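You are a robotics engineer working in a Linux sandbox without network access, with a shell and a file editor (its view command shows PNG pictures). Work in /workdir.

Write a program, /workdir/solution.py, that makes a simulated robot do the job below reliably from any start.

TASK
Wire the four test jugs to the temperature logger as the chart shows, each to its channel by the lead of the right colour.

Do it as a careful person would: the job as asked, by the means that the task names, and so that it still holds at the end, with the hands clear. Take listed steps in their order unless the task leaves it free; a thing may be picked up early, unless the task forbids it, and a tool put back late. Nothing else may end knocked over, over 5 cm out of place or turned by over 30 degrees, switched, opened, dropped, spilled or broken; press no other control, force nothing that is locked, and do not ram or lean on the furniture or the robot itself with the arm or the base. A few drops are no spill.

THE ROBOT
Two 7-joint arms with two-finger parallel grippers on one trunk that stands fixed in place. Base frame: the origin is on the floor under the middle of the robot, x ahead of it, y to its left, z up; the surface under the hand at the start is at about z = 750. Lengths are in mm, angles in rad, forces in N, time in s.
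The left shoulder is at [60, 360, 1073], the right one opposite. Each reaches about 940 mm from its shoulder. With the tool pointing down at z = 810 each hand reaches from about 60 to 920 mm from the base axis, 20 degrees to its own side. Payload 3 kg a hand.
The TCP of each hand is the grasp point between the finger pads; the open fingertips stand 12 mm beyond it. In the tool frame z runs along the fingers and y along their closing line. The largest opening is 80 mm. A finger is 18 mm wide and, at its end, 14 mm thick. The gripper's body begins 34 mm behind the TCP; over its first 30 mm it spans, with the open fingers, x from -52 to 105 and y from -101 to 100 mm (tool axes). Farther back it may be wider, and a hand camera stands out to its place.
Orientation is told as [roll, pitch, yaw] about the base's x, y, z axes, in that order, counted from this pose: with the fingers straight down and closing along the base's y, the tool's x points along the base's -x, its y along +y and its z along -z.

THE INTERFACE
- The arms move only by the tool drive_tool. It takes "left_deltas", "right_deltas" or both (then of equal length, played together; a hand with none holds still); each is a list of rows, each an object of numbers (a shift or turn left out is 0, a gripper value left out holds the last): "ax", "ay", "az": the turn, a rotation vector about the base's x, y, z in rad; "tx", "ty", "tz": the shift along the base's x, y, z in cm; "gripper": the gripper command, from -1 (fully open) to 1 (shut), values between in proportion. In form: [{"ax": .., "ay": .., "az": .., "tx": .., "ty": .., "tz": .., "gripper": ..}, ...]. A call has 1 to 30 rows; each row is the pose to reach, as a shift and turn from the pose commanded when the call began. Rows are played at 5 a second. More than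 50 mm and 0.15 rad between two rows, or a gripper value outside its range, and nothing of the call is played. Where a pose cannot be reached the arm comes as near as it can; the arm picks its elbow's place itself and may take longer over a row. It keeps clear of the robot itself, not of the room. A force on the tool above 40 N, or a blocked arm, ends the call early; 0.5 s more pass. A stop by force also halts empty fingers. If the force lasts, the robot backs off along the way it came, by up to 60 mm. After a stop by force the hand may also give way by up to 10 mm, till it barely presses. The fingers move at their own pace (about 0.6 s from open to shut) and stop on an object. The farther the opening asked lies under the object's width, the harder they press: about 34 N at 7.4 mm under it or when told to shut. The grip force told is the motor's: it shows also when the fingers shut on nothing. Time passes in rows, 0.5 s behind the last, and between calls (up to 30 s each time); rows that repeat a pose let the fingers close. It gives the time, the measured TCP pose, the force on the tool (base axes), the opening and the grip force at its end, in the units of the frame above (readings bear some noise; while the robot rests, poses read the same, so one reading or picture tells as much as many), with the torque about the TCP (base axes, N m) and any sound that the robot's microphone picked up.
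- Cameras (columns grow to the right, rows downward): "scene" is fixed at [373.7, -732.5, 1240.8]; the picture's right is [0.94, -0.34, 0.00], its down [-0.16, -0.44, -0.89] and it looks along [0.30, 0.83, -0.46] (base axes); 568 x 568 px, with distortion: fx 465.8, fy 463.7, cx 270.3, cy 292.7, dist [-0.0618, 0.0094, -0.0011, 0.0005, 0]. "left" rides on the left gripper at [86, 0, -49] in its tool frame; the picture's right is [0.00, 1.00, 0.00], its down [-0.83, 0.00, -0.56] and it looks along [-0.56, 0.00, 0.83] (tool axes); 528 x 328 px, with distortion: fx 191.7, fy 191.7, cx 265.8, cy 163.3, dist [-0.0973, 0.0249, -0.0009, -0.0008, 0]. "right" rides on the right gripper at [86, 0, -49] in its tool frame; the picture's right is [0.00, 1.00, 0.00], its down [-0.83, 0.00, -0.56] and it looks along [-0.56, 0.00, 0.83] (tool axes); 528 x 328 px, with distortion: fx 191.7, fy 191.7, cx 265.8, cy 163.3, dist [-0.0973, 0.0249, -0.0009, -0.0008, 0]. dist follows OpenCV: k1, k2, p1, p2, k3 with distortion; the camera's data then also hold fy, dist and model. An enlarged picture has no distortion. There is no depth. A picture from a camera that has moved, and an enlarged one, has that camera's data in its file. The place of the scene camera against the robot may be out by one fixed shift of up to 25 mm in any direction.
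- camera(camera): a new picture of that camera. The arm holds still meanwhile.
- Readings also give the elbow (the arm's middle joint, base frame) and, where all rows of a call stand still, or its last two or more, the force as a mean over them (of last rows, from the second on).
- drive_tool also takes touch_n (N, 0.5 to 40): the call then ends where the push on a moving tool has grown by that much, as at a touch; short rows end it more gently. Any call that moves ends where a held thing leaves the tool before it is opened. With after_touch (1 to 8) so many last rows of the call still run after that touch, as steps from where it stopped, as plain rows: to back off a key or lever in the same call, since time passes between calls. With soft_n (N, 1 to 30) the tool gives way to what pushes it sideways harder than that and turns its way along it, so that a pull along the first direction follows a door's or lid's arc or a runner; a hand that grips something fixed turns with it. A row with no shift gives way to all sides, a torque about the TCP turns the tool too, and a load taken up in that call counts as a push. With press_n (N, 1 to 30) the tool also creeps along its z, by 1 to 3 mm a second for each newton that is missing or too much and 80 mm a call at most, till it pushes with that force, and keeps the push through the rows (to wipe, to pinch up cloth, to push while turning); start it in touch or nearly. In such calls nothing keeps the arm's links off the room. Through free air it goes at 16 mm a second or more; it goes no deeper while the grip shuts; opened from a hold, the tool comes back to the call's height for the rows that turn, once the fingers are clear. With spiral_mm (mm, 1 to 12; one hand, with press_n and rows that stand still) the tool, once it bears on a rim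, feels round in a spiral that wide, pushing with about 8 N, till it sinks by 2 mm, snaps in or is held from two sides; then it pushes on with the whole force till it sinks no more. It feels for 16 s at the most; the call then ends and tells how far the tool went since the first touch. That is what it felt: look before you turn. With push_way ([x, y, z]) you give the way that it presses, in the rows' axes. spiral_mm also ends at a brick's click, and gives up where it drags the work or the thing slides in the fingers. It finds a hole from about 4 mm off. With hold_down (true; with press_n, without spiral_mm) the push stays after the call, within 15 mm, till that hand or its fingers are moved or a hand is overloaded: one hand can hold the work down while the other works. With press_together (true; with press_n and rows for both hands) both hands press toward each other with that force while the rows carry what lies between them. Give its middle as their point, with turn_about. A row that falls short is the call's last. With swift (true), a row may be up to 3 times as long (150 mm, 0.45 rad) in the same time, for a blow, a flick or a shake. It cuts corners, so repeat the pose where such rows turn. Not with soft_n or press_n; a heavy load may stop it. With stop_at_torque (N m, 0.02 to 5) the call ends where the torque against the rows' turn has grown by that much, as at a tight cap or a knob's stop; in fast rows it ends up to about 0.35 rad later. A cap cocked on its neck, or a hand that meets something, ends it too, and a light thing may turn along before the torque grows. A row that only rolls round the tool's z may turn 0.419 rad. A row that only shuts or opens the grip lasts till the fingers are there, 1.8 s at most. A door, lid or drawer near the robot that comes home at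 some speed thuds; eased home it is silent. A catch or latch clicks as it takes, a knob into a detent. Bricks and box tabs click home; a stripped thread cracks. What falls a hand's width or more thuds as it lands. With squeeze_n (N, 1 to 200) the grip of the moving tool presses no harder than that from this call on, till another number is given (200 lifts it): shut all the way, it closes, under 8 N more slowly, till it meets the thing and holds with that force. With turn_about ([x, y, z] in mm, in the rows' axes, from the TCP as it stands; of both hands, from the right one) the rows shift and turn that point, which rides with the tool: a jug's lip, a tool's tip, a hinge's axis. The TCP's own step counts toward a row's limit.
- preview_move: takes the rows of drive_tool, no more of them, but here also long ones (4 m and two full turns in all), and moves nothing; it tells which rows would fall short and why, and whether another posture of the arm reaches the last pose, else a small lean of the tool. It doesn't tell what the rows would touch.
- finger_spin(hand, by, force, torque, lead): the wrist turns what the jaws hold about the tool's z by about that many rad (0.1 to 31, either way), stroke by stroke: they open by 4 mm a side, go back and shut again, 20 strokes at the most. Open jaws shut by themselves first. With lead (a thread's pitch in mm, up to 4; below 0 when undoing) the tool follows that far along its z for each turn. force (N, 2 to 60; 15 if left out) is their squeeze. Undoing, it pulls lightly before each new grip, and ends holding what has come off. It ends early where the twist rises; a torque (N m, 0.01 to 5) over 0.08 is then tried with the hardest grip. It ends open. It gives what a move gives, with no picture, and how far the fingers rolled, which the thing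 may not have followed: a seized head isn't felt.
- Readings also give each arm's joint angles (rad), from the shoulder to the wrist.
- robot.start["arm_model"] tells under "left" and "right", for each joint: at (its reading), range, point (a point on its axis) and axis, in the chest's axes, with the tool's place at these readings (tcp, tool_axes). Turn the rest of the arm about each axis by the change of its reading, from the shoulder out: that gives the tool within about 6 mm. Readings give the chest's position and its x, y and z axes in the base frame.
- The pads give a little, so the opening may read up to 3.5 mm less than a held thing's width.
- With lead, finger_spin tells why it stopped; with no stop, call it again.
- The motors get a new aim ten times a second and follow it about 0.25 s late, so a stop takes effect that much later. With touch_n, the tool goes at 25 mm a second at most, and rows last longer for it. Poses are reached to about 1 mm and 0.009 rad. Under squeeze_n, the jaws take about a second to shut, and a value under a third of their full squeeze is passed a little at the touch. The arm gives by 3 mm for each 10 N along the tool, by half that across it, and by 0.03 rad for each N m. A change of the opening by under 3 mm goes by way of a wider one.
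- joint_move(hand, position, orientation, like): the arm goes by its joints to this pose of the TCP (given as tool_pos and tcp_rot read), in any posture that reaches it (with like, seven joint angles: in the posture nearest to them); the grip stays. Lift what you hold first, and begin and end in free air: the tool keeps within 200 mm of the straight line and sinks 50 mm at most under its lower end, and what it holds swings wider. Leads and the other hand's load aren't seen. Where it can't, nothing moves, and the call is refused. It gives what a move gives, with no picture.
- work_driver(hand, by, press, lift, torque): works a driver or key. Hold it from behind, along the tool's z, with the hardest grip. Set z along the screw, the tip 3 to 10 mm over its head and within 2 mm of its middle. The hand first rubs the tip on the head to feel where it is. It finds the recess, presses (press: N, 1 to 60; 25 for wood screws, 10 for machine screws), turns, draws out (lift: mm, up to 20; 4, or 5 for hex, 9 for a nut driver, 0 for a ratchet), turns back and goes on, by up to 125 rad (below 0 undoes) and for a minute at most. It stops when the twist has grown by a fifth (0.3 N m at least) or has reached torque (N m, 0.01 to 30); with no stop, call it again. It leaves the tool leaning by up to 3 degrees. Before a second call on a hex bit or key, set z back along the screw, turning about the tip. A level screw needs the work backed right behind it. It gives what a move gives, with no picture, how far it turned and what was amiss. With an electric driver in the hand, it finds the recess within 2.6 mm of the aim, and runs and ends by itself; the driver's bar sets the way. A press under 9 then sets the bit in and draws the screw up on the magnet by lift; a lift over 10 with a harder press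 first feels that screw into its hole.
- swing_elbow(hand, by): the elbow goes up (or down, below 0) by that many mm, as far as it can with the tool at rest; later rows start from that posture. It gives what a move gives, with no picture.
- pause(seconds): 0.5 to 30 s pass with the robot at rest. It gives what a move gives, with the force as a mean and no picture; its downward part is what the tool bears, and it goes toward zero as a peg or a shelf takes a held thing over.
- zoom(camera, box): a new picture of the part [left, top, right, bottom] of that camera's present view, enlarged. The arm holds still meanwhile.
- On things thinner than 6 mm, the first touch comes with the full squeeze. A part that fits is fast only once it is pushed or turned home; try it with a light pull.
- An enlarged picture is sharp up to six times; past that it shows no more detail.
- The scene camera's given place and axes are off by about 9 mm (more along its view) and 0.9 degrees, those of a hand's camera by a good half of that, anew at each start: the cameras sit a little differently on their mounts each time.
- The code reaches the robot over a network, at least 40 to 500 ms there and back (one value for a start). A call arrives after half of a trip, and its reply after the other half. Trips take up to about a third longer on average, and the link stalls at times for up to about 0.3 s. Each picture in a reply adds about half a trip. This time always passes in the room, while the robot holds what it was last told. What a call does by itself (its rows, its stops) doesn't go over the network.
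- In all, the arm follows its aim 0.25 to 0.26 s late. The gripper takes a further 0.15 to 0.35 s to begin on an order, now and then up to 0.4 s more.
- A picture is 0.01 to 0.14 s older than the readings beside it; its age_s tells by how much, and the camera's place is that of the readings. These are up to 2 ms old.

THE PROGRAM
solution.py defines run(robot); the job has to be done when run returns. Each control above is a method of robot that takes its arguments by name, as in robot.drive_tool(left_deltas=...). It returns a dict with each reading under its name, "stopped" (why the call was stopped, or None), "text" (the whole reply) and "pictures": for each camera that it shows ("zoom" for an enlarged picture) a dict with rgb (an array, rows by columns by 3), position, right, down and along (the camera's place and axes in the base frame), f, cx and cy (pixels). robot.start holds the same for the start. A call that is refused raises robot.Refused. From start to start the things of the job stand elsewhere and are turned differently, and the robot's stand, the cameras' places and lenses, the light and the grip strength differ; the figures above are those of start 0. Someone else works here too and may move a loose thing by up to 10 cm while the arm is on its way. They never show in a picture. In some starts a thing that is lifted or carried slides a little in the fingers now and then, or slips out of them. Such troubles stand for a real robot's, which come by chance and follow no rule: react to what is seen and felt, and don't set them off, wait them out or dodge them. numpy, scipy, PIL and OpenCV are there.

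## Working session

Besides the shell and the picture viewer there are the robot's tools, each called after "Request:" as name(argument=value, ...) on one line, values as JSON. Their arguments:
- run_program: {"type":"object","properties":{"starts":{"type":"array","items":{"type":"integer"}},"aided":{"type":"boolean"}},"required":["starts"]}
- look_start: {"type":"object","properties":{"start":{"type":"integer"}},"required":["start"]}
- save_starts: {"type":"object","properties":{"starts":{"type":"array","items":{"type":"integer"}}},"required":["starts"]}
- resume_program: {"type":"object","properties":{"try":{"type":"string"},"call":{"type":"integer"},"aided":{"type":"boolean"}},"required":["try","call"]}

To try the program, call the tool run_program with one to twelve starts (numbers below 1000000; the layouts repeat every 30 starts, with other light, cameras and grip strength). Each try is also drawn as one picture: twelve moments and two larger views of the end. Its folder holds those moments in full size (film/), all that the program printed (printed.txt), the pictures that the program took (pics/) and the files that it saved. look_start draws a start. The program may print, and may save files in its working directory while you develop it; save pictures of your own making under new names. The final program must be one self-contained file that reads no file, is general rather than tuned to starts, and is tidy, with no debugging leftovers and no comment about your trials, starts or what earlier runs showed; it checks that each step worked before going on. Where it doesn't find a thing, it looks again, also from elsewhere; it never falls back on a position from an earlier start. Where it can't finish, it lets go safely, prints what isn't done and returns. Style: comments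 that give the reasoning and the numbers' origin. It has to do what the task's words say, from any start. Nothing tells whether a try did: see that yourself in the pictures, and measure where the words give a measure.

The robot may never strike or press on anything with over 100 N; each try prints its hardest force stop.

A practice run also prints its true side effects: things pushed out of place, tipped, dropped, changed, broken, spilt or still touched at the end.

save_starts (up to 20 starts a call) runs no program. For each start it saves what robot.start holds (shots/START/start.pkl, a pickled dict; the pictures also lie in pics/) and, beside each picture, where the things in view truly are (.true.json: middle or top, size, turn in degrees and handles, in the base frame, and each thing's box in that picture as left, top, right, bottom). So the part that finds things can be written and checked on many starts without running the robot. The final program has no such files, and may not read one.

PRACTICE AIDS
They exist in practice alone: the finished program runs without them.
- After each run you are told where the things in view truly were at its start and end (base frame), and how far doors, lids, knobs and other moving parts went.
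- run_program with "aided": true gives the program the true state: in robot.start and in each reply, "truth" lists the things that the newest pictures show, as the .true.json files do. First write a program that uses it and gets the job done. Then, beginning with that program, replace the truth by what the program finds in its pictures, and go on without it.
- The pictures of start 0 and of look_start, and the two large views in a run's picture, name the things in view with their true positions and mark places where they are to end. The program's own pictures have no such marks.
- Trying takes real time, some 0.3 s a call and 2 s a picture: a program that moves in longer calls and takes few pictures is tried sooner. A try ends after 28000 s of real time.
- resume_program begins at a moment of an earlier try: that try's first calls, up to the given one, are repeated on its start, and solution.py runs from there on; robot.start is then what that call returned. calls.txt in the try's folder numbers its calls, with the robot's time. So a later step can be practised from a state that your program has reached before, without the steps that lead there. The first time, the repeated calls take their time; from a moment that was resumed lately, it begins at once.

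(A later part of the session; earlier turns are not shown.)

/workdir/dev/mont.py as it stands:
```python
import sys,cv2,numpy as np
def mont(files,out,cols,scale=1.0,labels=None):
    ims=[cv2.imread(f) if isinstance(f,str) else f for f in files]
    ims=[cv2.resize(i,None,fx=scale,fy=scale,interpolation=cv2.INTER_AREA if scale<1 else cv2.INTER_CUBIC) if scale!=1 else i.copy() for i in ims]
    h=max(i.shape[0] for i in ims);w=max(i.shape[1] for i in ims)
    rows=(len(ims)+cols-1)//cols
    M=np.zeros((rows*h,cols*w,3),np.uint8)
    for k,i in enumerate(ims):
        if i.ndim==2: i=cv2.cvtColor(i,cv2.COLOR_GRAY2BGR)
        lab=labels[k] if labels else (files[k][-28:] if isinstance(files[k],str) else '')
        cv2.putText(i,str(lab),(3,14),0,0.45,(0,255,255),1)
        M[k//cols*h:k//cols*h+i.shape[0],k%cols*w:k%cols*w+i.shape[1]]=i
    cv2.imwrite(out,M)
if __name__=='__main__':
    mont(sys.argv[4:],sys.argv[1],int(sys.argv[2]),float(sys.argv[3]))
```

Request:
run_program(starts=[10,15,29,4,25,3,14,6], aided=true)

```text
start 10: the program ran to its end; ended at 185 s after 131 calls; force stops 0; side effects: none; picture: runs/008_start10/film.png
truly, at the start (base frame, mm): yellow lead middle [567.0, 66.0, 753.0]; yellow plug middle [570.0, 342.0, 757.0], turned 171.0 degrees; yellow plug middle [568.0, -209.0, 757.0], turned 179.0 degrees; white lead middle [681.0, 27.0, 753.0]; white plug middle [687.0, 304.0, 757.0], turned -3.0 degrees; white plug middle [675.0, -250.0, 757.0], turned -1.0 degrees; red lead middle [561.0, 185.0, 754.0]; red plug middle [624.0, 452.0, 757.0], turned 172.0 degrees; red plug middle [530.0, -83.0, 757.0], turned -170.0 degrees; blue lead middle [636.0, 66.0, 754.0]; blue plug middle [707.0, 331.0, 758.0],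 turned 23.0 degrees; blue plug middle [616.0, -208.0, 757.0], turned 1.0 degrees
truly, at the end (base frame, mm): yellow lead middle [550.0, 66.0, 755.0]; yellow plug middle [568.0, 342.0, 758.0], turned 174.0 degrees; yellow plug middle [568.0, -209.0, 758.0], turned -172.0 degrees; white lead middle [681.0, 27.0, 753.0]; white plug middle [686.0, 304.0, 758.0], turned -179.0 degrees; white plug middle [674.0, -250.0, 758.0], turned 170.0 degrees; red lead middle [568.0, 181.0, 754.0]; red plug middle [622.0, 452.0, 758.0], turned 171.0 degrees; red plug middle [526.0, -92.0, 758.0], turned 180.0 degrees; blue lead middle [588.0, 23.0, 753.0]; blue plug middle [702.0, 256.0, 757.0], turned -21.0 degrees; blue plug middle [623.0, -223.0, 758.0], turned 35.0 degrees; large steel spring middle [605.0, -520.0, 766.0], turned -90.0 degrees; white pump bellows middle [595.0, -600.0, 770.0], turned -90.0 degrees; black lid housing middle [761.0, -610.0, 779.0], turned -90.0 degrees

start 15: the program ran to its end; ended at 199 s after 130 calls; force stops 0; side effects: none; picture: runs/008_start15/film.png
truly, at the start (base frame, mm): yellow lead middle [569.0, -9.0, 753.0]; yellow plug middle [569.0, 267.0, 757.0], turned -180.0 degrees; yellow plug middle [566.0, -286.0, 757.0], turned 179.0 degrees; white lead middle [660.0, 63.0, 754.0]; white plug middle [649.0, 339.0, 757.0], turned -179.0 degrees; white plug middle [717.0, -206.0, 766.0], turned -171.0 degrees; red lead middle [516.0, 34.0, 753.0]; red plug middle [529.0, 311.0, 757.0], turned 178.0 degrees; red plug middle [502.0, -243.0, 757.0], turned 176.0 degrees; blue lead middle [690.0, -43.0, 753.0]; blue plug middle [680.0, 226.0, 757.0], turned 18.0 degrees; blue plug middle [642.0,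 -310.0, 757.0], turned -1.0 degrees; large steel spring middle [605.0, -570.0, 766.0], turned -90.0 degrees
truly, at the end (base frame, mm): yellow lead middle [542.0, -15.0, 753.0]; yellow plug middle [581.0, 250.0, 758.0], turned -95.0 degrees; yellow plug middle [570.0, -287.0, 758.0], turned 10.0 degrees; white lead middle [660.0, 63.0, 754.0]; white plug middle [649.0, 339.0, 757.0], turned -179.0 degrees; white plug middle [717.0, -206.0, 766.0], turned -171.0 degrees; red lead middle [519.0, 43.0, 754.0]; red plug middle [527.0, 320.0, 758.0], turned -7.0 degrees; red plug middle [512.0, -233.0, 758.0], turned -7.0 degrees; blue lead middle [690.0, -43.0, 753.0]; blue plug middle [680.0, 226.0, 757.0], turned 18.0 degrees; blue plug middle [642.0, -310.0, 757.0], turned -1.0 degrees; large steel spring middle [605.0, -570.0, 766.0], turned -90.0 degrees; white pump bellows middle [595.0, -650.0, 770.0], turned -90.0 degrees; black lid housing middle [761.0, -660.0, 779.0], turned -90.0 degrees

start 29: the program ran to its end; ended at 175 s after 129 calls; force stops 0; side effects: none; picture: runs/008_start29/film.png
truly, at the start (base frame, mm): yellow lead middle [612.0, -44.0, 754.0]; yellow plug middle [591.0, 230.0, 757.0], turned 7.0 degrees; yellow plug middle [671.0, -313.0, 757.0], turned 18.0 degrees; white lead middle [657.0, 68.0, 754.0]; white plug middle [645.0, 344.0, 757.0], turned -177.0 degrees; white plug middle [720.0, -195.0, 766.0], turned -166.0 degrees; red lead middle [518.0, 72.0, 753.0]; red plug middle [525.0, 349.0, 757.0], turned 179.0 degrees; red plug middle [510.0, -205.0, 757.0], turned 178.0 degrees; blue lead middle [643.0, -66.0, 754.0]; blue plug middle [692.0, 202.0, 757.0], turned 165.0 degrees; blue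 plug middle [613.0, -337.0, 757.0], turned 179.0 degrees; large steel spring middle [605.0, -520.0, 766.0], turned -90.0 degrees
truly, at the end (base frame, mm): yellow lead middle [629.0, -39.0, 754.0]; yellow plug middle [589.0, 235.0, 758.0], turned 5.0 degrees; yellow plug middle [669.0, -312.0, 758.0], turned 14.0 degrees; white lead middle [657.0, 68.0, 754.0]; white plug middle [646.0, 344.0, 758.0], turned -175.0 degrees; white plug middle [720.0, -195.0, 766.0], turned -166.0 degrees; red lead middle [524.0, 80.0, 753.0]; red plug middle [525.0, 357.0, 758.0], turned -179.0 degrees; red plug middle [524.0, -196.0, 758.0], turned 20.0 degrees; blue lead middle [632.0, -65.0, 754.0]; blue plug middle [693.0, 203.0, 758.0], turned 175.0 degrees; blue plug middle [612.0, -340.0, 758.0], turned 180.0 degrees; large steel spring middle [605.0, -520.0, 766.0], turned -90.0 degrees; white pump bellows middle [595.0, -600.0, 770.0], turned -90.0 degrees; black lid housing middle [761.0, -610.0, 779.0], turned -90.0 degrees

start 4: the program ran to its end; ended at 232 s after 132 calls; force stops 0; side effects: ht yellow lead a on the floor; ht yellow lead b on the floor; ht blue lead a on the floor; ht blue lead b on the floor; picture: runs/008_start4/film.png
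truly, at the start (base frame, mm): yellow lead middle [607.0, -148.0, 753.0]; yellow plug middle [560.0, 125.0, 757.0], turned -170.0 degrees; yellow plug middle [652.0, -422.0, 757.0], turned -171.0 degrees; white lead middle [678.0, 54.0, 753.0]; white plug middle [687.0, 331.0, 757.0], turned -176.0 degrees; white plug middle [669.0, -223.0, 757.0], turned 176.0 degrees; red lead middle [516.0, -106.0, 753.0]; red plug middle [519.0, 171.0, 757.0], turned 180.0 degrees; red plug middle [511.0, -383.0, 757.0], turned 178.0 degrees; blue lead middle [575.0, 32.0, 754.0]; blue plug middle [578.0, 304.0, 757.0], turned -174.0 degrees; blue plug middle [470.0, -212.0, 757.0], turned 139.0 degrees
truly, at the end (base frame, mm): yellow lead middle [469.0, -424.0, 6.0]; yellow plug middle [577.0, -172.0, 8.0], turned 158.0 degrees; yellow plug middle [408.0, -688.0, 8.0], turned 179.0 degrees; white lead middle [679.0, 54.0, 753.0]; white plug middle [687.0, 331.0, 757.0], turned -173.0 degrees; white plug middle [669.0, -223.0, 757.0], turned 175.0 degrees; red lead middle [452.0, -226.0, 514.0]; red plug middle [435.0, -223.0, 237.0], turned -59.0 degrees; red plug middle [497.0, -232.0, 781.0], turned -63.0 degrees; blue lead middle [444.0, 106.0, 5.0]; blue plug middle [231.0, 114.0, 8.0], turned 54.0 degrees; blue plug middle [478.0, 305.0, 8.0], turned -155.0 degrees; large steel spring middle [605.0, -620.0, 766.0], turned -90.0 degrees; white pump bellows middle [595.0, -700.0, 770.0], turned -90.0 degrees; black lid housing middle [761.0, -710.0, 779.0], turned -90.0 degrees

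start 25: the program ran to its end; ended at 182 s after 131 calls; force stops 0; side effects: none; picture: runs/008_start25/film.png
truly, at the start (base frame, mm): yellow lead middle [566.0, -42.0, 753.0]; yellow plug middle [557.0, 235.0, 757.0], turned -178.0 degrees; yellow plug middle [573.0, -318.0, 757.0], turned -179.0 degrees; white lead middle [665.0, -56.0, 753.0]; white plug middle [678.0, 220.0, 757.0], turned -177.0 degrees; white plug middle [650.0, -333.0, 757.0], turned 175.0 degrees; red lead middle [526.0, 58.0, 753.0]; red plug middle [528.0, 335.0, 757.0], turned -180.0 degrees; red plug middle [523.0, -219.0, 757.0], turned 179.0 degrees; blue lead middle [654.0, 38.0, 753.0]; blue plug middle [669.0, 315.0, 757.0], turned 177.0 degrees; blue plug middle [637.0, -238.0, 757.0], turned 176.0 degrees
truly, at the end (base frame, mm): yellow lead middle [530.0, -4.0, 753.0]; yellow plug middle [565.0, 251.0, 758.0], turned 147.0 degrees; yellow plug middle [589.0, -270.0, 758.0], turned -179.0 degrees; white lead middle [665.0, -56.0, 753.0]; white plug middle [678.0, 220.0, 757.0], turned -177.0 degrees; white plug middle [650.0, -333.0, 757.0], turned 175.0 degrees; red lead middle [446.0, -20.0, 715.0]; red plug middle [517.0, 218.0, 758.0], turned 152.0 degrees; red plug middle [527.0, -226.0, 759.0], turned -124.0 degrees; blue lead middle [654.0, 38.0, 753.0]; blue plug middle [669.0, 315.0, 757.0], turned 177.0 degrees; blue plug middle [637.0, -238.0, 757.0], turned 176.0 degrees; large steel spring middle [605.0, -570.0, 766.0], turned -90.0 degrees; white pump bellows middle [595.0, -650.0, 770.0], turned -90.0 degrees; black lid housing middle [761.0, -660.0, 779.0], turned -90.0 degrees

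start 3: the program crashed; ended at 122 s after 93 calls; force stops 0; side effects: none; picture: runs/008_start3/film.png
truly, at the start (base frame, mm): yellow lead middle [575.0, -144.0, 753.0]; yellow plug middle [580.0, 133.0, 757.0], turned 180.0 degrees; yellow plug middle [568.0, -420.0, 757.0], turned 178.0 degrees; white lead middle [559.0, 22.0, 753.0]; white plug middle [555.0, 299.0, 757.0], turned -173.0 degrees; white plug middle [563.0, -255.0, 757.0], turned 179.0 degrees; red lead middle [410.0, -101.0, 753.0]; red plug middle [404.0, 176.0, 757.0], turned -178.0 degrees; red plug middle [413.0, -377.0, 757.0], turned -180.0 degrees; blue lead middle [521.0, 0.0, 753.0]; blue plug middle [514.0, 277.0, 757.0], turned -178.0 degrees; blue plug middle [525.0, -277.0, 757.0], turned -180.0 degrees
truly, at the end (base frame, mm): yellow lead middle [575.0, -144.0, 753.0]; yellow plug middle [580.0, 133.0, 757.0], turned 180.0 degrees; yellow plug middle [568.0, -420.0, 757.0], turned 178.0 degrees; white lead middle [559.0, 22.0, 753.0]; white plug middle [555.0, 299.0, 757.0], turned -173.0 degrees; white plug middle [563.0, -255.0, 757.0], turned 179.0 degrees; red lead middle [458.0, -83.0, 753.0]; red plug middle [403.0, 179.0, 758.0], turned 179.0 degrees; red plug middle [410.0, -297.0, 758.0], turned 97.0 degrees; blue lead middle [519.0, 2.0, 753.0]; blue plug middle [514.0, 278.0, 758.0], turned -163.0 degrees; blue plug middle [528.0, -275.0, 758.0], turned 72.0 degrees; large steel spring middle [505.0, -620.0, 766.0], turned -90.0 degrees; white pump bellows middle [495.0, -700.0, 770.0], turned -90.0 degrees; black lid housing middle [661.0, -710.0, 779.0], turned -90.0 degrees
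Traceback (most recent call last):
  File "solution.py", line 579, in run
    arm.park()
    ~~~~~~~~^^
  File "solution.py", line 226, in park
    self.move(pose([-150, self.side * 390, 330], 0, -10 * DEG))
    ~~~~~~~~~^^^^^^^^^^^^^^^^^^^^^^^^^^^^^^^^^^^^^^^^^^^^^^^^^^
  File "solution.py", line 199, in move
    raise Trouble(reply["stopped"])
<run_path>.Trouble: stopped in row 5 (left hand): the arm was blocked (forearm on something outside); the commanded pose is now the measured one

start 14: the program ran to its end; ended at 168 s after 119 calls; force stops 0; side effects: none; picture: runs/008_start14/film.png
truly, at the start (base frame, mm): yellow lead middle [603.0, -101.0, 753.0]; yellow plug middle [588.0, 168.0, 757.0], turned 167.0 degrees; yellow plug middle [653.0, -370.0, 757.0], turned -174.0 degrees; white lead middle [660.0, 42.0, 753.0]; white plug middle [660.0, 319.0, 757.0], turned -174.0 degrees; white plug middle [660.0, -235.0, 757.0], turned 178.0 degrees; red lead middle [510.0, -103.0, 753.0]; red plug middle [507.0, 174.0, 757.0], turned -179.0 degrees; red plug middle [512.0, -380.0, 757.0], turned 180.0 degrees; blue lead middle [584.0, 23.0, 754.0]; blue plug middle [602.0, 298.0, 757.0], turned -178.0 degrees; blue plug middle [600.0, -244.0, 757.0], turned -157.0 degrees
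truly, at the end (base frame, mm): yellow lead middle [482.0, -30.0, 741.0]; yellow plug middle [569.0, 122.0, 758.0], turned 103.0 degrees; yellow plug middle [627.0, -223.0, 757.0], turned -133.0 degrees; white lead middle [660.0, 42.0, 753.0]; white plug middle [660.0, 319.0, 757.0], turned -174.0 degrees; white plug middle [660.0, -235.0, 757.0], turned 178.0 degrees; red lead middle [501.0, -106.0, 753.0]; red plug middle [510.0, 169.0, 758.0], turned -149.0 degrees; red plug middle [511.0, -381.0, 758.0], turned 4.0 degrees; blue lead middle [543.0, -25.0, 755.0]; blue plug middle [599.0, 237.0, 758.0], turned -174.0 degrees; blue plug middle [594.0, -258.0, 758.0], turned -132.0 degrees; large steel spring middle [605.0, -570.0, 766.0], turned -90.0 degrees; white pump bellows middle [595.0, -650.0, 770.0], turned -90.0 degrees; black lid housing middle [761.0, -660.0, 779.0], turned -90.0 degrees

start 6: the program ran to its end; ended at 192 s after 131 calls; force stops 0; side effects: none; picture: runs/008_start6/film.png
truly, at the start (base frame, mm): yellow lead middle [479.0, 89.0, 753.0]; yellow plug middle [480.0, 366.0, 757.0], turned -180.0 degrees; yellow plug middle [476.0, -188.0, 757.0], turned 179.0 degrees; white lead middle [539.0, -64.0, 753.0]; white plug middle [410.0, 166.0, 758.0], turned 64.0 degrees; white plug middle [563.0, -334.0, 758.0], turned 47.0 degrees; red lead middle [434.0, 105.0, 753.0]; red plug middle [442.0, 382.0, 758.0], turned -8.0 degrees; red plug middle [426.0, -171.0, 758.0], turned 11.0 degrees; blue lead middle [597.0, 60.0, 753.0]; blue plug middle [591.0, 336.0, 757.0], turned 2.0 degrees; blue plug middle [581.0, -214.0, 757.0], turned -12.0 degrees
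truly, at the end (base frame, mm): yellow lead middle [426.0, 33.0, 754.0]; yellow plug middle [472.0, 274.0, 758.0], turned 167.0 degrees; yellow plug middle [540.0, -186.0, 758.0], turned -151.0 degrees; white lead middle [515.0, -33.0, 753.0]; white plug middle [422.0, 226.0, 758.0], turned -168.0 degrees; white plug middle [563.0, -305.0, 758.0], turned 173.0 degrees; red lead middle [431.0, 109.0, 753.0]; red plug middle [442.0, 385.0, 758.0], turned -45.0 degrees; red plug middle [425.0, -167.0, 758.0], turned 142.0 degrees; blue lead middle [597.0, 60.0, 753.0]; blue plug middle [591.0, 336.0, 757.0], turned 2.0 degrees; blue plug middle [581.0, -214.0, 757.0], turned -12.0 degrees; large steel spring middle [505.0, -520.0, 766.0], turned -90.0 degrees; white pump bellows middle [495.0, -600.0, 770.0], turned -90.0 degrees; black lid housing middle [661.0, -610.0, 779.0], turned -90.0 degrees
```

```bash
cd /workdir; cut -c1-170 runs/008_start4/log.txt; for s in 10 15 29 25 3 14 6; do grep -E "again|\] \[|channel|fell|stopped" runs/008_start$s/log.txt | cut -c1-90; done; grep " l \[" runs/008_start3/trace.txt | tail -34 | sed -n '1,3p;9,11p;20,34p'| cut -c1-125; grep -h like runs/008_start3/trace.txt | cut -c1-120;  ls runs/008_start4/film; rm v/*; python3 dev/mont.py v/a.png 3 0.7 $(ls runs/008_start4/film/*.png | sed -n '6,11p')
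```

```text
[33 51s] survey [7 7 7 7 3 4 3 4] 0.12613615221735985 [[1.6, 3.8, -6.4], [4.7, -3.8, 0.9]] [[-0.31, 0.33, -0.08], [-0.07, 0.8, 0.03]]
[33 51s] [745.31 -50.26 750.01] -0.10975284437684597
[44 73s] read [0.93 0.91 0.96 0.96] [-0.1   0.72  0.58  0.67]
[44 73s] read [0.95 0.95 0.86 0.74] [0.42 0.38 0.59 0.37]
[44 73s] read again: the chart's eight boxes are not all in view
[55 94s] read [0.93 0.91 0.97 0.94] [-0.1   0.72  0.58  0.66]
[55 94s] read [0.91 0.91 0.86 0.69] [0.45 0.43 0.6  0.38]
[55 94s] read again: the chart's eight boxes are not all in view
[67 118s] read [0.93 0.87 0.94 0.94] [-0.13  0.71  0.6   0.63]
[67 118s] read [0.94 0.92 0.85 0.78] [0.45 0.42 0.6  0.3 ]
[67 118s] read [0.84 0.88 0.94 0.89] [-0.06  0.67  0.5   0.65]
[67 118s] read [0.84 0.85 0.76 0.78] [0.45 0.33 0.14 0.52]
[67 118s] {'yellow': ('channel 2', 'jug A'), 'white': ('channel 1', 'jug B'), 'red': ('channel 4', 'jug C'), 'blue': ('channel 3', 'jug D')}
[78 137s] touch 14.293440806307785 w 13.8 [ 0.26  0.7   0.4  -0.01  0.    0.  ]
[91 160s] touch 14.193440806307876 w 13.6 [-0.48  0.05  0.1  -0.   -0.    0.  ]
[119 210s] touch 14.193440806307876 w 13.7 [-0.2   0.13 -0.24  0.   -0.   -0.  ]
[33 39s] survey [9 9 9 9 4 4 4 3] 0.2181134978581036 [[1.2, -0.3, -1.3], [1.1, -2.2, -4.3]
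[33 39s] [744.95  50.34 750.25] 0.10517263873191832
[44 56s] read [0.93 0.89 0.96 0.96] [-0.1   0.71  0.6   0.68]
[44 56s] read [0.95 0.9  0.82 0.77] [0.42 0.45 0.58 0.26]
[44 56s] read again: the chart's eight boxes are not all in view
[55 74s] read [0.94 0.91 0.96 0.96] [-0.1   0.72  0.58  0.67]
[55 74s] read [0.95 0.95 0.86 0.79] [0.44 0.4  0.61 0.25]
[55 74s] read [0.88 0.9  0.96 0.93] [-0.05  0.69  0.55  0.67]
[55 74s] read [0.84 0.87 0.69 0.71] [0.46 0.36 0.16 0.48]
[55 74s] {'yellow': ('channel 2', 'jug A'), 'white': ('channel 1', 'jug B'), 'red': ('chan
[33 40s] survey [9 9 9 9 4 4 4 4] 0.22786456046329753 [[6.4, 2.3, 9.2], [1.7, 4.4, -8.1]] 
[33 40s] [744.38   0.66 750.84] -0.21912674462869294
[44 61s] read [0.94 0.88 0.97 0.96] [-0.11  0.72  0.57  0.69]
[44 61s] read [0.94 0.93 0.86 0.77] [0.44 0.41 0.57 0.23]
[44 61s] read again: the chart's eight boxes are not all in view
[55 79s] read [0.94 0.91 0.97 0.96] [-0.1   0.72  0.56  0.68]
[55 79s] read [0.93 0.91 0.85 0.78] [0.48 0.45 0.59 0.3 ]
[55 79s] read [0.9  0.91 0.95 0.95] [-0.08  0.69  0.46  0.69]
[55 79s] read [0.82 0.87 0.73 0.69] [0.46 0.36 0.16 0.42]
[55 79s] {'yellow': ('channel 2', 'jug A'), 'white': ('channel 1', 'jug B'), 'red': ('chan
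[33 36s] survey [9 9 8 8 3 4 4 3] 0.13784338597179424 [[-1.1, 0.6, 0.6], [-1.9, -1.2, -8.6
[33 36s] [744.34  50.21 750.82] -0.16708889019897055
[44 54s] read [0.94 0.9  0.96 0.95] [-0.1   0.71  0.59  0.66]
[44 54s] read [0.94 0.93 0.85 0.79] [0.4  0.44 0.58 0.28]
[44 54s] read again: the chart's eight boxes are not all in view
[55 70s] read [0.93 0.9  0.97 0.96] [-0.09  0.73  0.55  0.68]
[55 70s] read [0.93 0.94 0.85 0.75] [0.45 0.41 0.54 0.26]
[55 70s] read [0.87 0.92 0.96 0.96] [-0.06  0.64  0.52  0.73]
[55 70s] read [0.75 0.85 0.73 0.73] [0.46 0.35 0.22 0.48]
[55 70s] {'yellow': ('channel 2', 'jug A'), 'white': ('channel 1', 'jug B'), 'red': ('chan
[33 38s] survey [9 9 9 9 4 4 4 3] 0.3380821371644104 [[-2.3, -2.4, -1.8], [5.1, 4.0, 11.0]
[33 38s] [745.17  -0.59 749.22] -0.26327217005942866
[44 55s] read [0.93 0.9  0.96 0.96] [-0.12  0.71  0.58  0.68]
[44 55s] read [0.95 0.93 0.86 0.71] [0.44 0.42 0.62 0.38]
[44 55s] read again: the chart's eight boxes are not all in view
[55 72s] read [0.94 0.91 0.97 0.96] [-0.1   0.73  0.56  0.69]
[55 72s] read [0.93 0.92 0.86 0.76] [0.43 0.43 0.6  0.25]
[55 72s] read [0.92 0.88 0.95 0.92] [-0.11  0.66  0.42  0.67]
[55 72s] read [0.81 0.88 0.77 0.76] [0.53 0.35 0.24 0.47]
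[55 72s] {'yellow': ('channel 2', 'jug A'), 'white': ('channel 1', 'jug B'), 'red': ('chan
[34 37s] survey [9 9 8 8 4 4 4 3] 0.40892892710379053 [[3.7, -5.1, -9.7], [3.7, 1.5, -1.5]
[34 37s] [645.77 -49.7  749.32] -0.2432964323728361
[45 54s] read [0.93 0.9  0.96 0.95] [-0.1   0.71  0.59  0.65]
[45 54s] read [0.92 0.92 0.87 0.78] [0.4  0.43 0.61 0.28]
[45 54s] read again: the chart's eight boxes are not all in view
[56 69s] read [0.93 0.9  0.96 0.95] [-0.11  0.71  0.54  0.65]
[56 69s] read [0.94 0.93 0.86 0.7 ] [0.45 0.42 0.61 0.33]
[56 69s] read [0.93 0.92 0.97 0.9 ] [-0.12  0.73  0.55  0.65]
[56 69s] read [0.78 0.85 0.72 0.74] [0.51 0.34 0.13 0.45]
[56 69s] {'yellow': ('channel 2', 'jug A'), 'white': ('channel 1', 'jug B'), 'red': ('chan
[33 37s] survey [9 9 9 9 4 4 4 4] 0.2058746109152031 [[-2.5, 2.7, 5.3], [2.9, 0.8, -1.3]] 
[33 37s] [744.81   0.15 752.4 ] 0.18696916173329126
[44 58s] read [0.93 0.9  0.96 0.96] [-0.12  0.72  0.58  0.67]
[44 58s] read [0.96 0.94 0.82 0.8 ] [0.44 0.41 0.6  0.25]
[44 58s] read [0.9  0.83 0.96 0.82] [-0.16  0.6   0.57  0.58]
[44 58s] read [0.77 0.88 0.75 0.7 ] [0.49 0.38 0.18 0.45]
[44 58s] {'yellow': ('channel 2', 'jug A'), 'white': ('channel 1', 'jug B'), 'red': ('chan
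[33 38s] survey [8 8 9 9 4 4 4 4] 0.22769525967667462 [[3.3, -2.8, 4.8], [3.2, 0.2, 8.6]] 
[33 38s] [645.73  49.5  747.48] 0.0028644618727175783
[44 58s] read [0.93 0.9  0.97 0.96] [-0.11  0.71  0.57  0.69]
[44 58s] read [0.93 0.94 0.87 0.78] [0.45 0.41 0.62 0.28]
[44 58s] read again: the chart's eight boxes are not all in view
[55 75s] read [0.94 0.89 0.97 0.96] [-0.11  0.72  0.59  0.68]
[55 75s] read [0.93 0.94 0.87 0.79] [0.43 0.4  0.6  0.28]
[55 75s] read [0.9  0.92 0.96 0.89] [-0.1   0.71  0.5   0.67]
[55 75s] read [0.87 0.87 0.74 0.72] [0.47 0.36 0.14 0.45]
[55 75s] {'yellow': ('channel 2', 'jug A'), 'white': ('channel 1', 'jug B'), 'red': ('chan
43 51.1 l [-109.2   -0.1  398.8] [ -1. -30.   0.] F [-0.5, -0.2, -0.9] w 79.9 [ 0.3  0.   0.5  2.  -0.5  0.8  1.1] el 347  
45 54.3 l [-151.4  390.2  330.2] [ 0. 10. -0.] F [-0.1, 1.0, -0.8] w 79.9 [ 0.1 -0.2 -0.   2.3  0.   1.3  0. ] el 410  
46 56.9 l [-139.8  261.5  168.2] [  0. -20.   0.] F [-0.4, 0.2, -0.2] w 79.9 [ 0.  -0.   0.2  2.7 -0.5  0.2  0.8] el 385  
59 72.8 l [-93.  340.3  56.4] [ -0. -15.   0.] F [0.2, 0.0, 0.1] w 41.9 [ 0.3  0.4 -0.1  2.5 -0.  -0.   0.2] el 370  
61 74.7 l [-111.9  339.7  145.9] [ -0. -15.   0.] F [0.3, 0.7, 0.5] w 41.9 [ 0.4  0.1 -0.2  2.6 -0.1  0.2  0.3] el 390  
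62 77.2 l [-75.5 173.3  59.3] [ -1. -15.   0.] F [0.0, 0.3, -0.2] w 41.9 [ 0.6  0.5 -0.2  2.3 -0.2  0.1  0.7] el 296  
75 95.8 l [-242.5  212.3   20.6] [ 92. -15.   0.] F [-0.3, -0.1, -0.8] w 13.7 [ 1.6  0.6 -0.9  2.6  0.7  0.5  1.8] el 181  
76 97.1 l [-242.4  212.4   20.7] [ 92. -15.   0.] F [-0.3, 0.9, 0.1] w 25.7 [ 1.6  0.6 -0.9  2.6  0.7  0.5  1.8] el 181  
77 98.3 l [-263.1  211.7  110.2] [ 92. -14.   0.] F [0.1, 0.5, 0.2] w 25.7 [ 2.2  0.6 -1.5  2.7  0.6  0.7  1.8] el 216  
78 100.0 l [-133.6  314.    50.7] [ 91. -15.   0.] F [-1.1, 0.4, 0.3] w 25.7 [ 1.4  0.7 -1.   2.4  0.7  0.5  1.5] el 188  
80 101.3 l [-131.7  312.8   23.7] [ 91. -15.   0.] F [0.0, 0.8, 0.9] w 25.7 [ 1.3  0.7 -0.9  2.4  0.7  0.5  1.4] el 178  
81 104.0 l [-132.1  312.7   15.1] [ 91. -15.   0.] F [0.0, 0.2, 1.2] w 25.7 [ 1.3  0.8 -0.9  2.4  0.7  0.5  1.4] el 180 {'tou
82 104.7 l [-131.8  312.7   16. ] [ 91. -15.   0.] F [0.4, -0.5, 0.3] w 25.7 [ 1.3  0.8 -0.9  2.4  0.7  0.5  1.4] el 180  
83 106.1 l [-131.8  312.8   15.9] [ 92. -15.   0.] F [-0.1, 0.2, -0.7] w 13.6 [ 1.3  0.8 -0.9  2.4  0.7  0.5  1.4] el 178  
84 106.9 l [-132.   312.9   55.3] [ 92. -15.   0.] F [0.4, -0.1, -0.3] w 13.6 [ 1.4  0.7 -1.   2.4  0.7  0.6  1.5] el 190  
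86 109.9 l [-62.   74.9  51.7] [ -1. -15.   0.] F [0.7, -0.6, 0.2] w 13.6 [ 1.1  0.7 -0.5  2.1  0.4  0.3  0.4] el 200  
88 113.2 l [-133.6  313.    19.7] [ 92. -15.  -0.] F [-0.1, -0.5, 0.3] w 13.6 [ 1.3  0.7 -0.9  2.4  0.7  0.5  1.4] el 180  
89 114.6 l [-133.6  312.9   19.9] [ 92. -15.  -0.] F [0.0, 0.5, -0.3] w 26.5 [ 1.3  0.7 -0.9  2.4  0.7  0.5  1.4] el 181  
90 115.7 l [-152.1  313.   109. ] [ 92. -15.  -0.] F [-0.8, 0.4, -0.7] w 26.5 [ 1.6  0.6 -1.3  2.5  0.5  0.6  1.6] el 211  
91 118.9 l [-90.  200.6 276.1] [-1. 18. -0.] F [-0.1, 1.0, -0.8] w 79.6 [ 1.3  0.3 -1.   1.9  0.4  1.4  0.1] el 285  
93 121.6 l [-134.8  335.4  313.7] [-0. 12.  1.] F [0.3, 0.1, 0.1] w 79.6 [ 1.3 -0.3 -1.   2.2 -0.2  1.3  0.3] el 469  ['the l
34 37.2 r [-150.9 -389.7  331.3] [ 0. 10.  1.] F [-0.1, -0.1, -0.4] w 79.9 [ 0.1 -0.2 -0.3  2.2 -0.1  1.3 -0.1] el -333 
00_0s.png
01_19s.png
02_37s.png
03_55s.png
04_73s.png
05_89s.png
06_102s.png
07_123s.png
08_146s.png
09_176s.png
10_208s.png
11_232s.png
```

View /workdir/v/a.png

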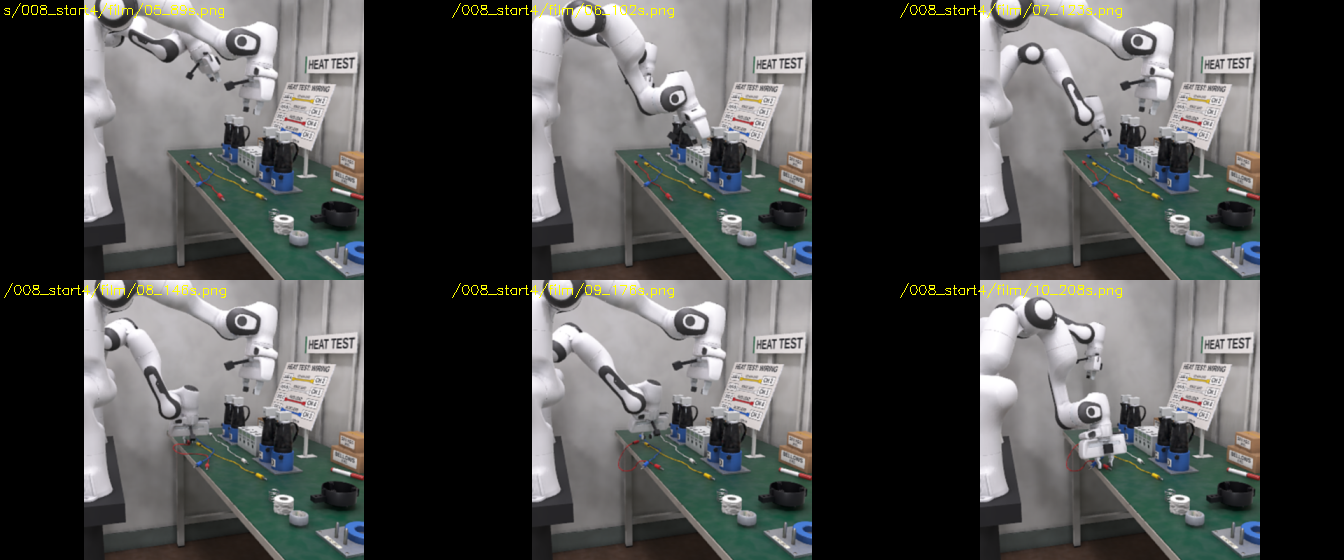

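```bash
cd /workdir && ls && ls src dev runs && cat src/05_dev.py src/10_base.py
```

```text
dev
pics
runs
shots
solution.py
src
start0
v
dev:
cov.py
env.py
exp1.py
exp2.py
geo.py
lib0.py
mont.py
t1.py
t2.py
t3.py
t4.py

runs:
002_start1
004_start0
005_start0
006_start0
007_start0
007_start1
007_start22
007_start5
008_start10
008_start14
008_start15
008_start25
008_start29
008_start3
008_start4
008_start6

src:
05_dev.py
10_base.py
20_rig.py
30_read.py
import pickle, sys, time
import numpy as np
np.set_printoptions(suppress=True, linewidth=200, precision=2)
DEVS = dict(n=0, truth=None, views=[], t=0)
def dbg(*a):
    with open('log.txt', 'a') as f: print(f"[{DEVS['n']} {DEVS['t']:.0f}s]", *a, file=f)
def dbg_call(link, control, arguments, reply):
    if control != 'preview_move': DEVS['n'] += 1
    DEVS['t'] = link.readings['t']
    if reply.get('pictures'): DEVS['truth'] = reply.get('truth')
    with open('trace.txt', 'a') as f:
        if control in ('drive_tool', 'joint_move'):
            h = arguments.get('hand') or ('left' if 'left_deltas' in arguments else 'right')
            print(DEVS['n'], reply['t'], h[0], np.round(link.from_base(reply[h + '_tool_pos']), 1), np.round(np.degrees(reply[h + '_tcp_rot'][::-1])), 'F', reply[h + '_wrist_force'], 'w', reply[h + '_gripper_width'], np.round(reply[h + '_joint angles'], 1), 'el', round(link.from_base(reply[h + '_elbow'])[1]), {k: v for k, v in arguments.items() if 'deltas' not in k} or '', [l[:150] for l in reply['text'].split('\n') if not l.startswith(('left', 'right', 'chest', 't:'))] or '', file=f)
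def dbg_view(arm, view):
    import cv2
    fr = sys._getframe(2); tag = fr.f_code.co_name
    link = arm.link
    truth = [dict(name=t['name'].split()[0], c=link.from_base(t['centre']), yaw=t['yaw'], tilt=t.get('tilt')) for t in DEVS['truth'] or [] if 'plug' in t['name']]
    for t in truth:
        ends = [link.from_base(c) for l in DEVS['truth'] if l['name'] == t['name'] + ' lead' for c in l['corners']]
        if ends: t['tail'] = min(ends, key=lambda e: np.linalg.norm(e - t['c']))
    DEVS['plugs'] = truth
    d = dict(n=DEVS['n'], tag=tag, hand=arm.name, png=cv2.imencode('.png', view.rgb)[1], place=view.place, axes=view.axes, f=view.f, centre=view.centre, pose=arm.pose, origin=link.origin, yaw=link.yaw, truth=truth, width=arm.read('gripper_width'),
             loc={k: v for k, v in fr.f_locals.items() if isinstance(v, (str, int, float)) or (isinstance(v, np.ndarray) and v.size < 40)})
    with open('views.pkl', 'ab') as f: pickle.dump(d, f)
import itertools

import cv2
import numpy as np
from scipy import ndimage
from scipy.optimize import least_squares, linear_sum_assignment
from scipy.spatial.transform import Rotation

DEG = np.pi / 180
HANDS = ("left", "right")
SIDE = {"left": 1, "right": -1}
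UP = np.array([0.0, 0.0, 1.0])

# The hand, from the robot's data sheet.
TOOL_AT_REST = np.diag([-1.0, 1.0, -1.0])
FULL_OPENING = 80.0
FINGER_TIP, FINGER_WIDTH, FINGER_THICKNESS = 12.0, 18.0, 14.0
ROW_MM, ROW_RAD, MAX_ROWS = 45.0, 0.14, 30      # a little under the limits of a row

# Sizes of the bolted-down rig, measured with the hand cameras. Where it stands is found anew.
CHANNEL_PITCH, CHANNEL_HEIGHT, CHANNEL_RING = 50.0, 43.0, 17.0
JUG_SOCKET_HEIGHT, JUG_HOLE = 217.0, 8.5
JUG_OFFSETS = (300.0, 185.0, -185.0, -300.0)


class Trouble(Exception):
    """A step did not work; the message says what was seen or felt."""


def unit(v):
    return v / np.linalg.norm(v, axis=-1, keepdims=True)


def wrap(angle):
    return (angle + np.pi) % (2 * np.pi) - np.pi


def heading(yaw, pitch=0.0):
    return np.array([np.cos(yaw) * np.cos(pitch), np.sin(yaw) * np.cos(pitch), np.sin(pitch)])


def tool_axes(yaw, lean, roll=0.0):
    """Tool axes for a hand that faces along yaw, its fingertips swung ahead by lean."""
    return Rotation.from_euler("xyz", [roll, -lean, yaw]).as_matrix() @ TOOL_AT_REST


def pose(point, yaw=0.0, lean=0.0):
    """A pose is [x, y, z, yaw, lean, roll]. Its yaw is not wrapped: it says which way to turn."""
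    return np.r_[point, yaw, lean, 0.0]


# ---------------------------------------------------------------------------- cameras and arms

class View:
    """An enlarged (so undistorted) picture together with its pinhole camera."""

    def __init__(self, rgb, place, axes, f, centre):
        self.rgb, self.place, self.axes, self.f, self.centre = rgb, place, axes, f, centre

    def remounted(self, error):
        """The same picture from a camera shifted and turned by error, in its own axes."""
        return View(self.rgb, self.place + self.axes @ error[:3],
                    self.axes @ Rotation.from_rotvec(error[3:]).as_matrix(), self.f, self.centre)

    def project(self, points):
        local = (np.asarray(points, float) - self.place) @ self.axes
        return local[..., :2] / np.maximum(local[..., 2:], 1.0) * self.f + self.centre

    def rays(self, pixels):
        flat = (np.asarray(pixels, float) - self.centre) / self.f
        return unit(np.concatenate([flat, np.ones_like(flat[..., :1])], -1) @ self.axes.T)

    def on_plane(self, pixels, axis, value):
        """Where the pixels' rays meet the plane on which that coordinate has that value."""
        rays = self.rays(pixels)
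        return self.place + rays * (value - self.place[axis]) / rays[..., axis:axis + 1]

    def shows(self, points):
        pixels = self.project(points)
        return np.all((pixels >= 0) & (pixels <= np.array(self.rgb.shape[1::-1]) - 1), -1)

    def sample(self, points):
        """The colours at a two-dimensional array of points."""
        pixels = self.project(points).astype(np.float32)
        return cv2.remap(self.rgb.astype(np.float32), pixels[..., 0], pixels[..., 1],
                         cv2.INTER_LINEAR, borderMode=cv2.BORDER_REPLICATE)


class Link:
    """The robot, its newest readings, and the frame in which the program thinks."""

    def __init__(self, robot):
        self.robot = robot
        self.readings = robot.start
        # Until the rig is found, the origin is at table height under the robot's middle.
        self.origin, self.yaw = np.array([0.0, 0.0, 750.0]), 0.0

    @property
    def axes(self):
        return Rotation.from_euler("z", self.yaw).as_matrix()

    def from_base(self, point):
        return (np.asarray(point, float) - self.origin) @ self.axes

    def shift_frame(self, origin, yaw):
        self.origin = self.origin + self.axes @ origin
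        self.yaw += yaw

    def call(self, control, **arguments):
        reply = getattr(self.robot, control)(**arguments)
        if "left_tool_pos" in reply:
            self.readings = reply
        dbg_call(self, control, arguments, reply)  # DEV
        return reply


class Arm:
    """One arm with its gripper and hand camera."""

    def __init__(self, link, name):
        self.link, self.name, self.side = link, name, SIDE[name]
        self.mount_error = np.zeros(6)
        self.yaw = 0.0
        self.lens = link.robot.start["pictures"][name]
        axes = tool_axes(*self.pose[3:])
        self.camera_place = (link.from_base(self.lens["position"]) - self.pose[:3]) @ axes
        self.camera_axes = axes.T @ np.array([self.lens[k] for k in ("right", "down", "along")]).T

    def read(self, what):
        return self.link.readings[f"{self.name}_{what}"]

    @property
    def pose(self):
        roll, pitch, yaw = self.read("tcp_rot")
        yaw = self.yaw + wrap(yaw - self.link.yaw - self.yaw)
        return np.r_[self.link.from_base(self.read("tool_pos")), yaw, -pitch, roll]

    def rows(self, poses, opening=None):
        """Rows count from the measured pose, so that each call takes out the last one's error."""
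        now, rows = self.pose, []
        for target in poses:
            shift = self.link.axes @ (target[:3] - now[:3]) / 10
            turn = Rotation.from_matrix(tool_axes(*target[3:]) @ tool_axes(*now[3:]).T)
            values = np.r_[shift, self.link.axes @ turn.as_rotvec()].tolist()
            rows.append(dict(zip(("tx", "ty", "tz", "ax", "ay", "az"), values)))
            if opening is not None:
                rows[-1]["gripper"] = float(1 - 2 * opening / FULL_OPENING)
        return rows

    def steps(self, waypoints, row_mm=ROW_MM, row_rad=ROW_RAD):
        steps, last = [], self.pose
        for point in waypoints:
            gap = point - last
            count = max(np.linalg.norm(gap[:3]) / row_mm, np.linalg.norm(gap[3:]) / row_rad, 1)
            steps += list(np.linspace(last, point, int(np.ceil(count)) + 1)[1:])
            last = point
        return steps

    def drive(self, poses, opening=None, **options):
        rows = {f"{self.name}_deltas": self.rows(poses, opening)}
        self.yaw = (self.pose[3] + poses[-1][3]) / 2
        reply = self.link.call("drive_tool", **rows, **options)
        self.yaw = self.pose[3]
        return reply

    def move(self, *waypoints, opening=None, row_mm=ROW_MM):
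        """Go through free air; raises Trouble if the arm is stopped or falls short."""
        steps = self.steps(waypoints, row_mm)
        per_call = int(3.0 / ROW_RAD)       # keeps a call's turn under half a circle
        for first in range(0, len(steps), per_call):
            reply = self.drive(steps[first:first + per_call], opening)
            if reply["stopped"]:
                raise Trouble(reply["stopped"])
        miss = self.pose - waypoints[-1]
        if np.linalg.norm(miss[:3]) > 12 or np.linalg.norm(miss[3:]) > 4 * DEG:
            raise Trouble(f"the {self.name} arm fell short of a pose")

    def settle(self, target, within=0.6):
        """A move ends up to 3 mm off; short moves take that out."""
        for _ in range(3):
            if np.linalg.norm(self.pose[:3] - target[:3]) > within:
                self.move(target)

    def unwind(self):
        """Bring the elbow back over the line from shoulder to wrist; only in free air.

        Rows let the elbow drift round, towards the joints' ends and the wall on the left.
        """
        joints = list(self.read("joint angles"))
        if abs(joints[2]) > 0.6:
            joints[:3] = joints[0] + joints[2], joints[1] * np.cos(joints[2]), 0.0
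            try:
                self.link.call("joint_move", hand=self.name, position=self.read("tool_pos"),
                               orientation=self.read("tcp_rot"), like=[float(j) for j in joints])
            except self.link.robot.Refused:
                pass    # nothing has moved, and the posture as it is will usually do

    def park(self):
        """Out to its own side and above the jugs, out of the other arm's way."""
        self.move(pose([-150, self.side * 390, 330], 0, -10 * DEG))
        self.unwind()

    def grip(self, opening, **options):
        self.drive([self.pose] * 2, opening, **options)
        return self.read("gripper_width")

    def look(self, points, margin=0.0):
        """An enlarged picture that takes in these points and margin mm around them."""
        now, lens = self.pose, self.lens
        in_tool = (np.reshape(points, (-1, 3)) - now[:3]) @ tool_axes(*now[3:])
        local = (in_tool - self.camera_place) @ self.camera_axes
        local = np.vstack([local + [margin, margin, 0], local - [margin, margin, 0]])
        flat = np.clip(local[:, :2] / np.maximum(local[:, 2:], 1.0), -1.6, 1.6)
        k1, k2 = lens.get("dist", (0, 0))[:2]
        r2 = np.sum(flat ** 2, 1, keepdims=True)
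        pixels = flat * (1 + k1 * r2 + k2 * r2 ** 2) * lens["f"] + [lens["cx"], lens["cy"]]
        size = np.array(lens["rgb"].shape[1::-1])
        low = np.clip(pixels.min(0), 0, size - 40)
        high = np.clip(pixels.max(0), low + 40, size)
        box = [int(round(v)) for v in (*low, *high)]
        picture = self.link.call("zoom", camera=self.name, box=box)["pictures"]["zoom"]
        axes = self.link.axes.T @ np.array([picture[k] for k in ("right", "down", "along")]).T
        view = View(picture["rgb"], self.link.from_base(picture["position"]), axes, picture["f"],
                    np.array([picture["cx"], picture["cy"]]))
        dbg_view(self, view.remounted(self.mount_error))  # DEV
        return view.remounted(self.mount_error)
```

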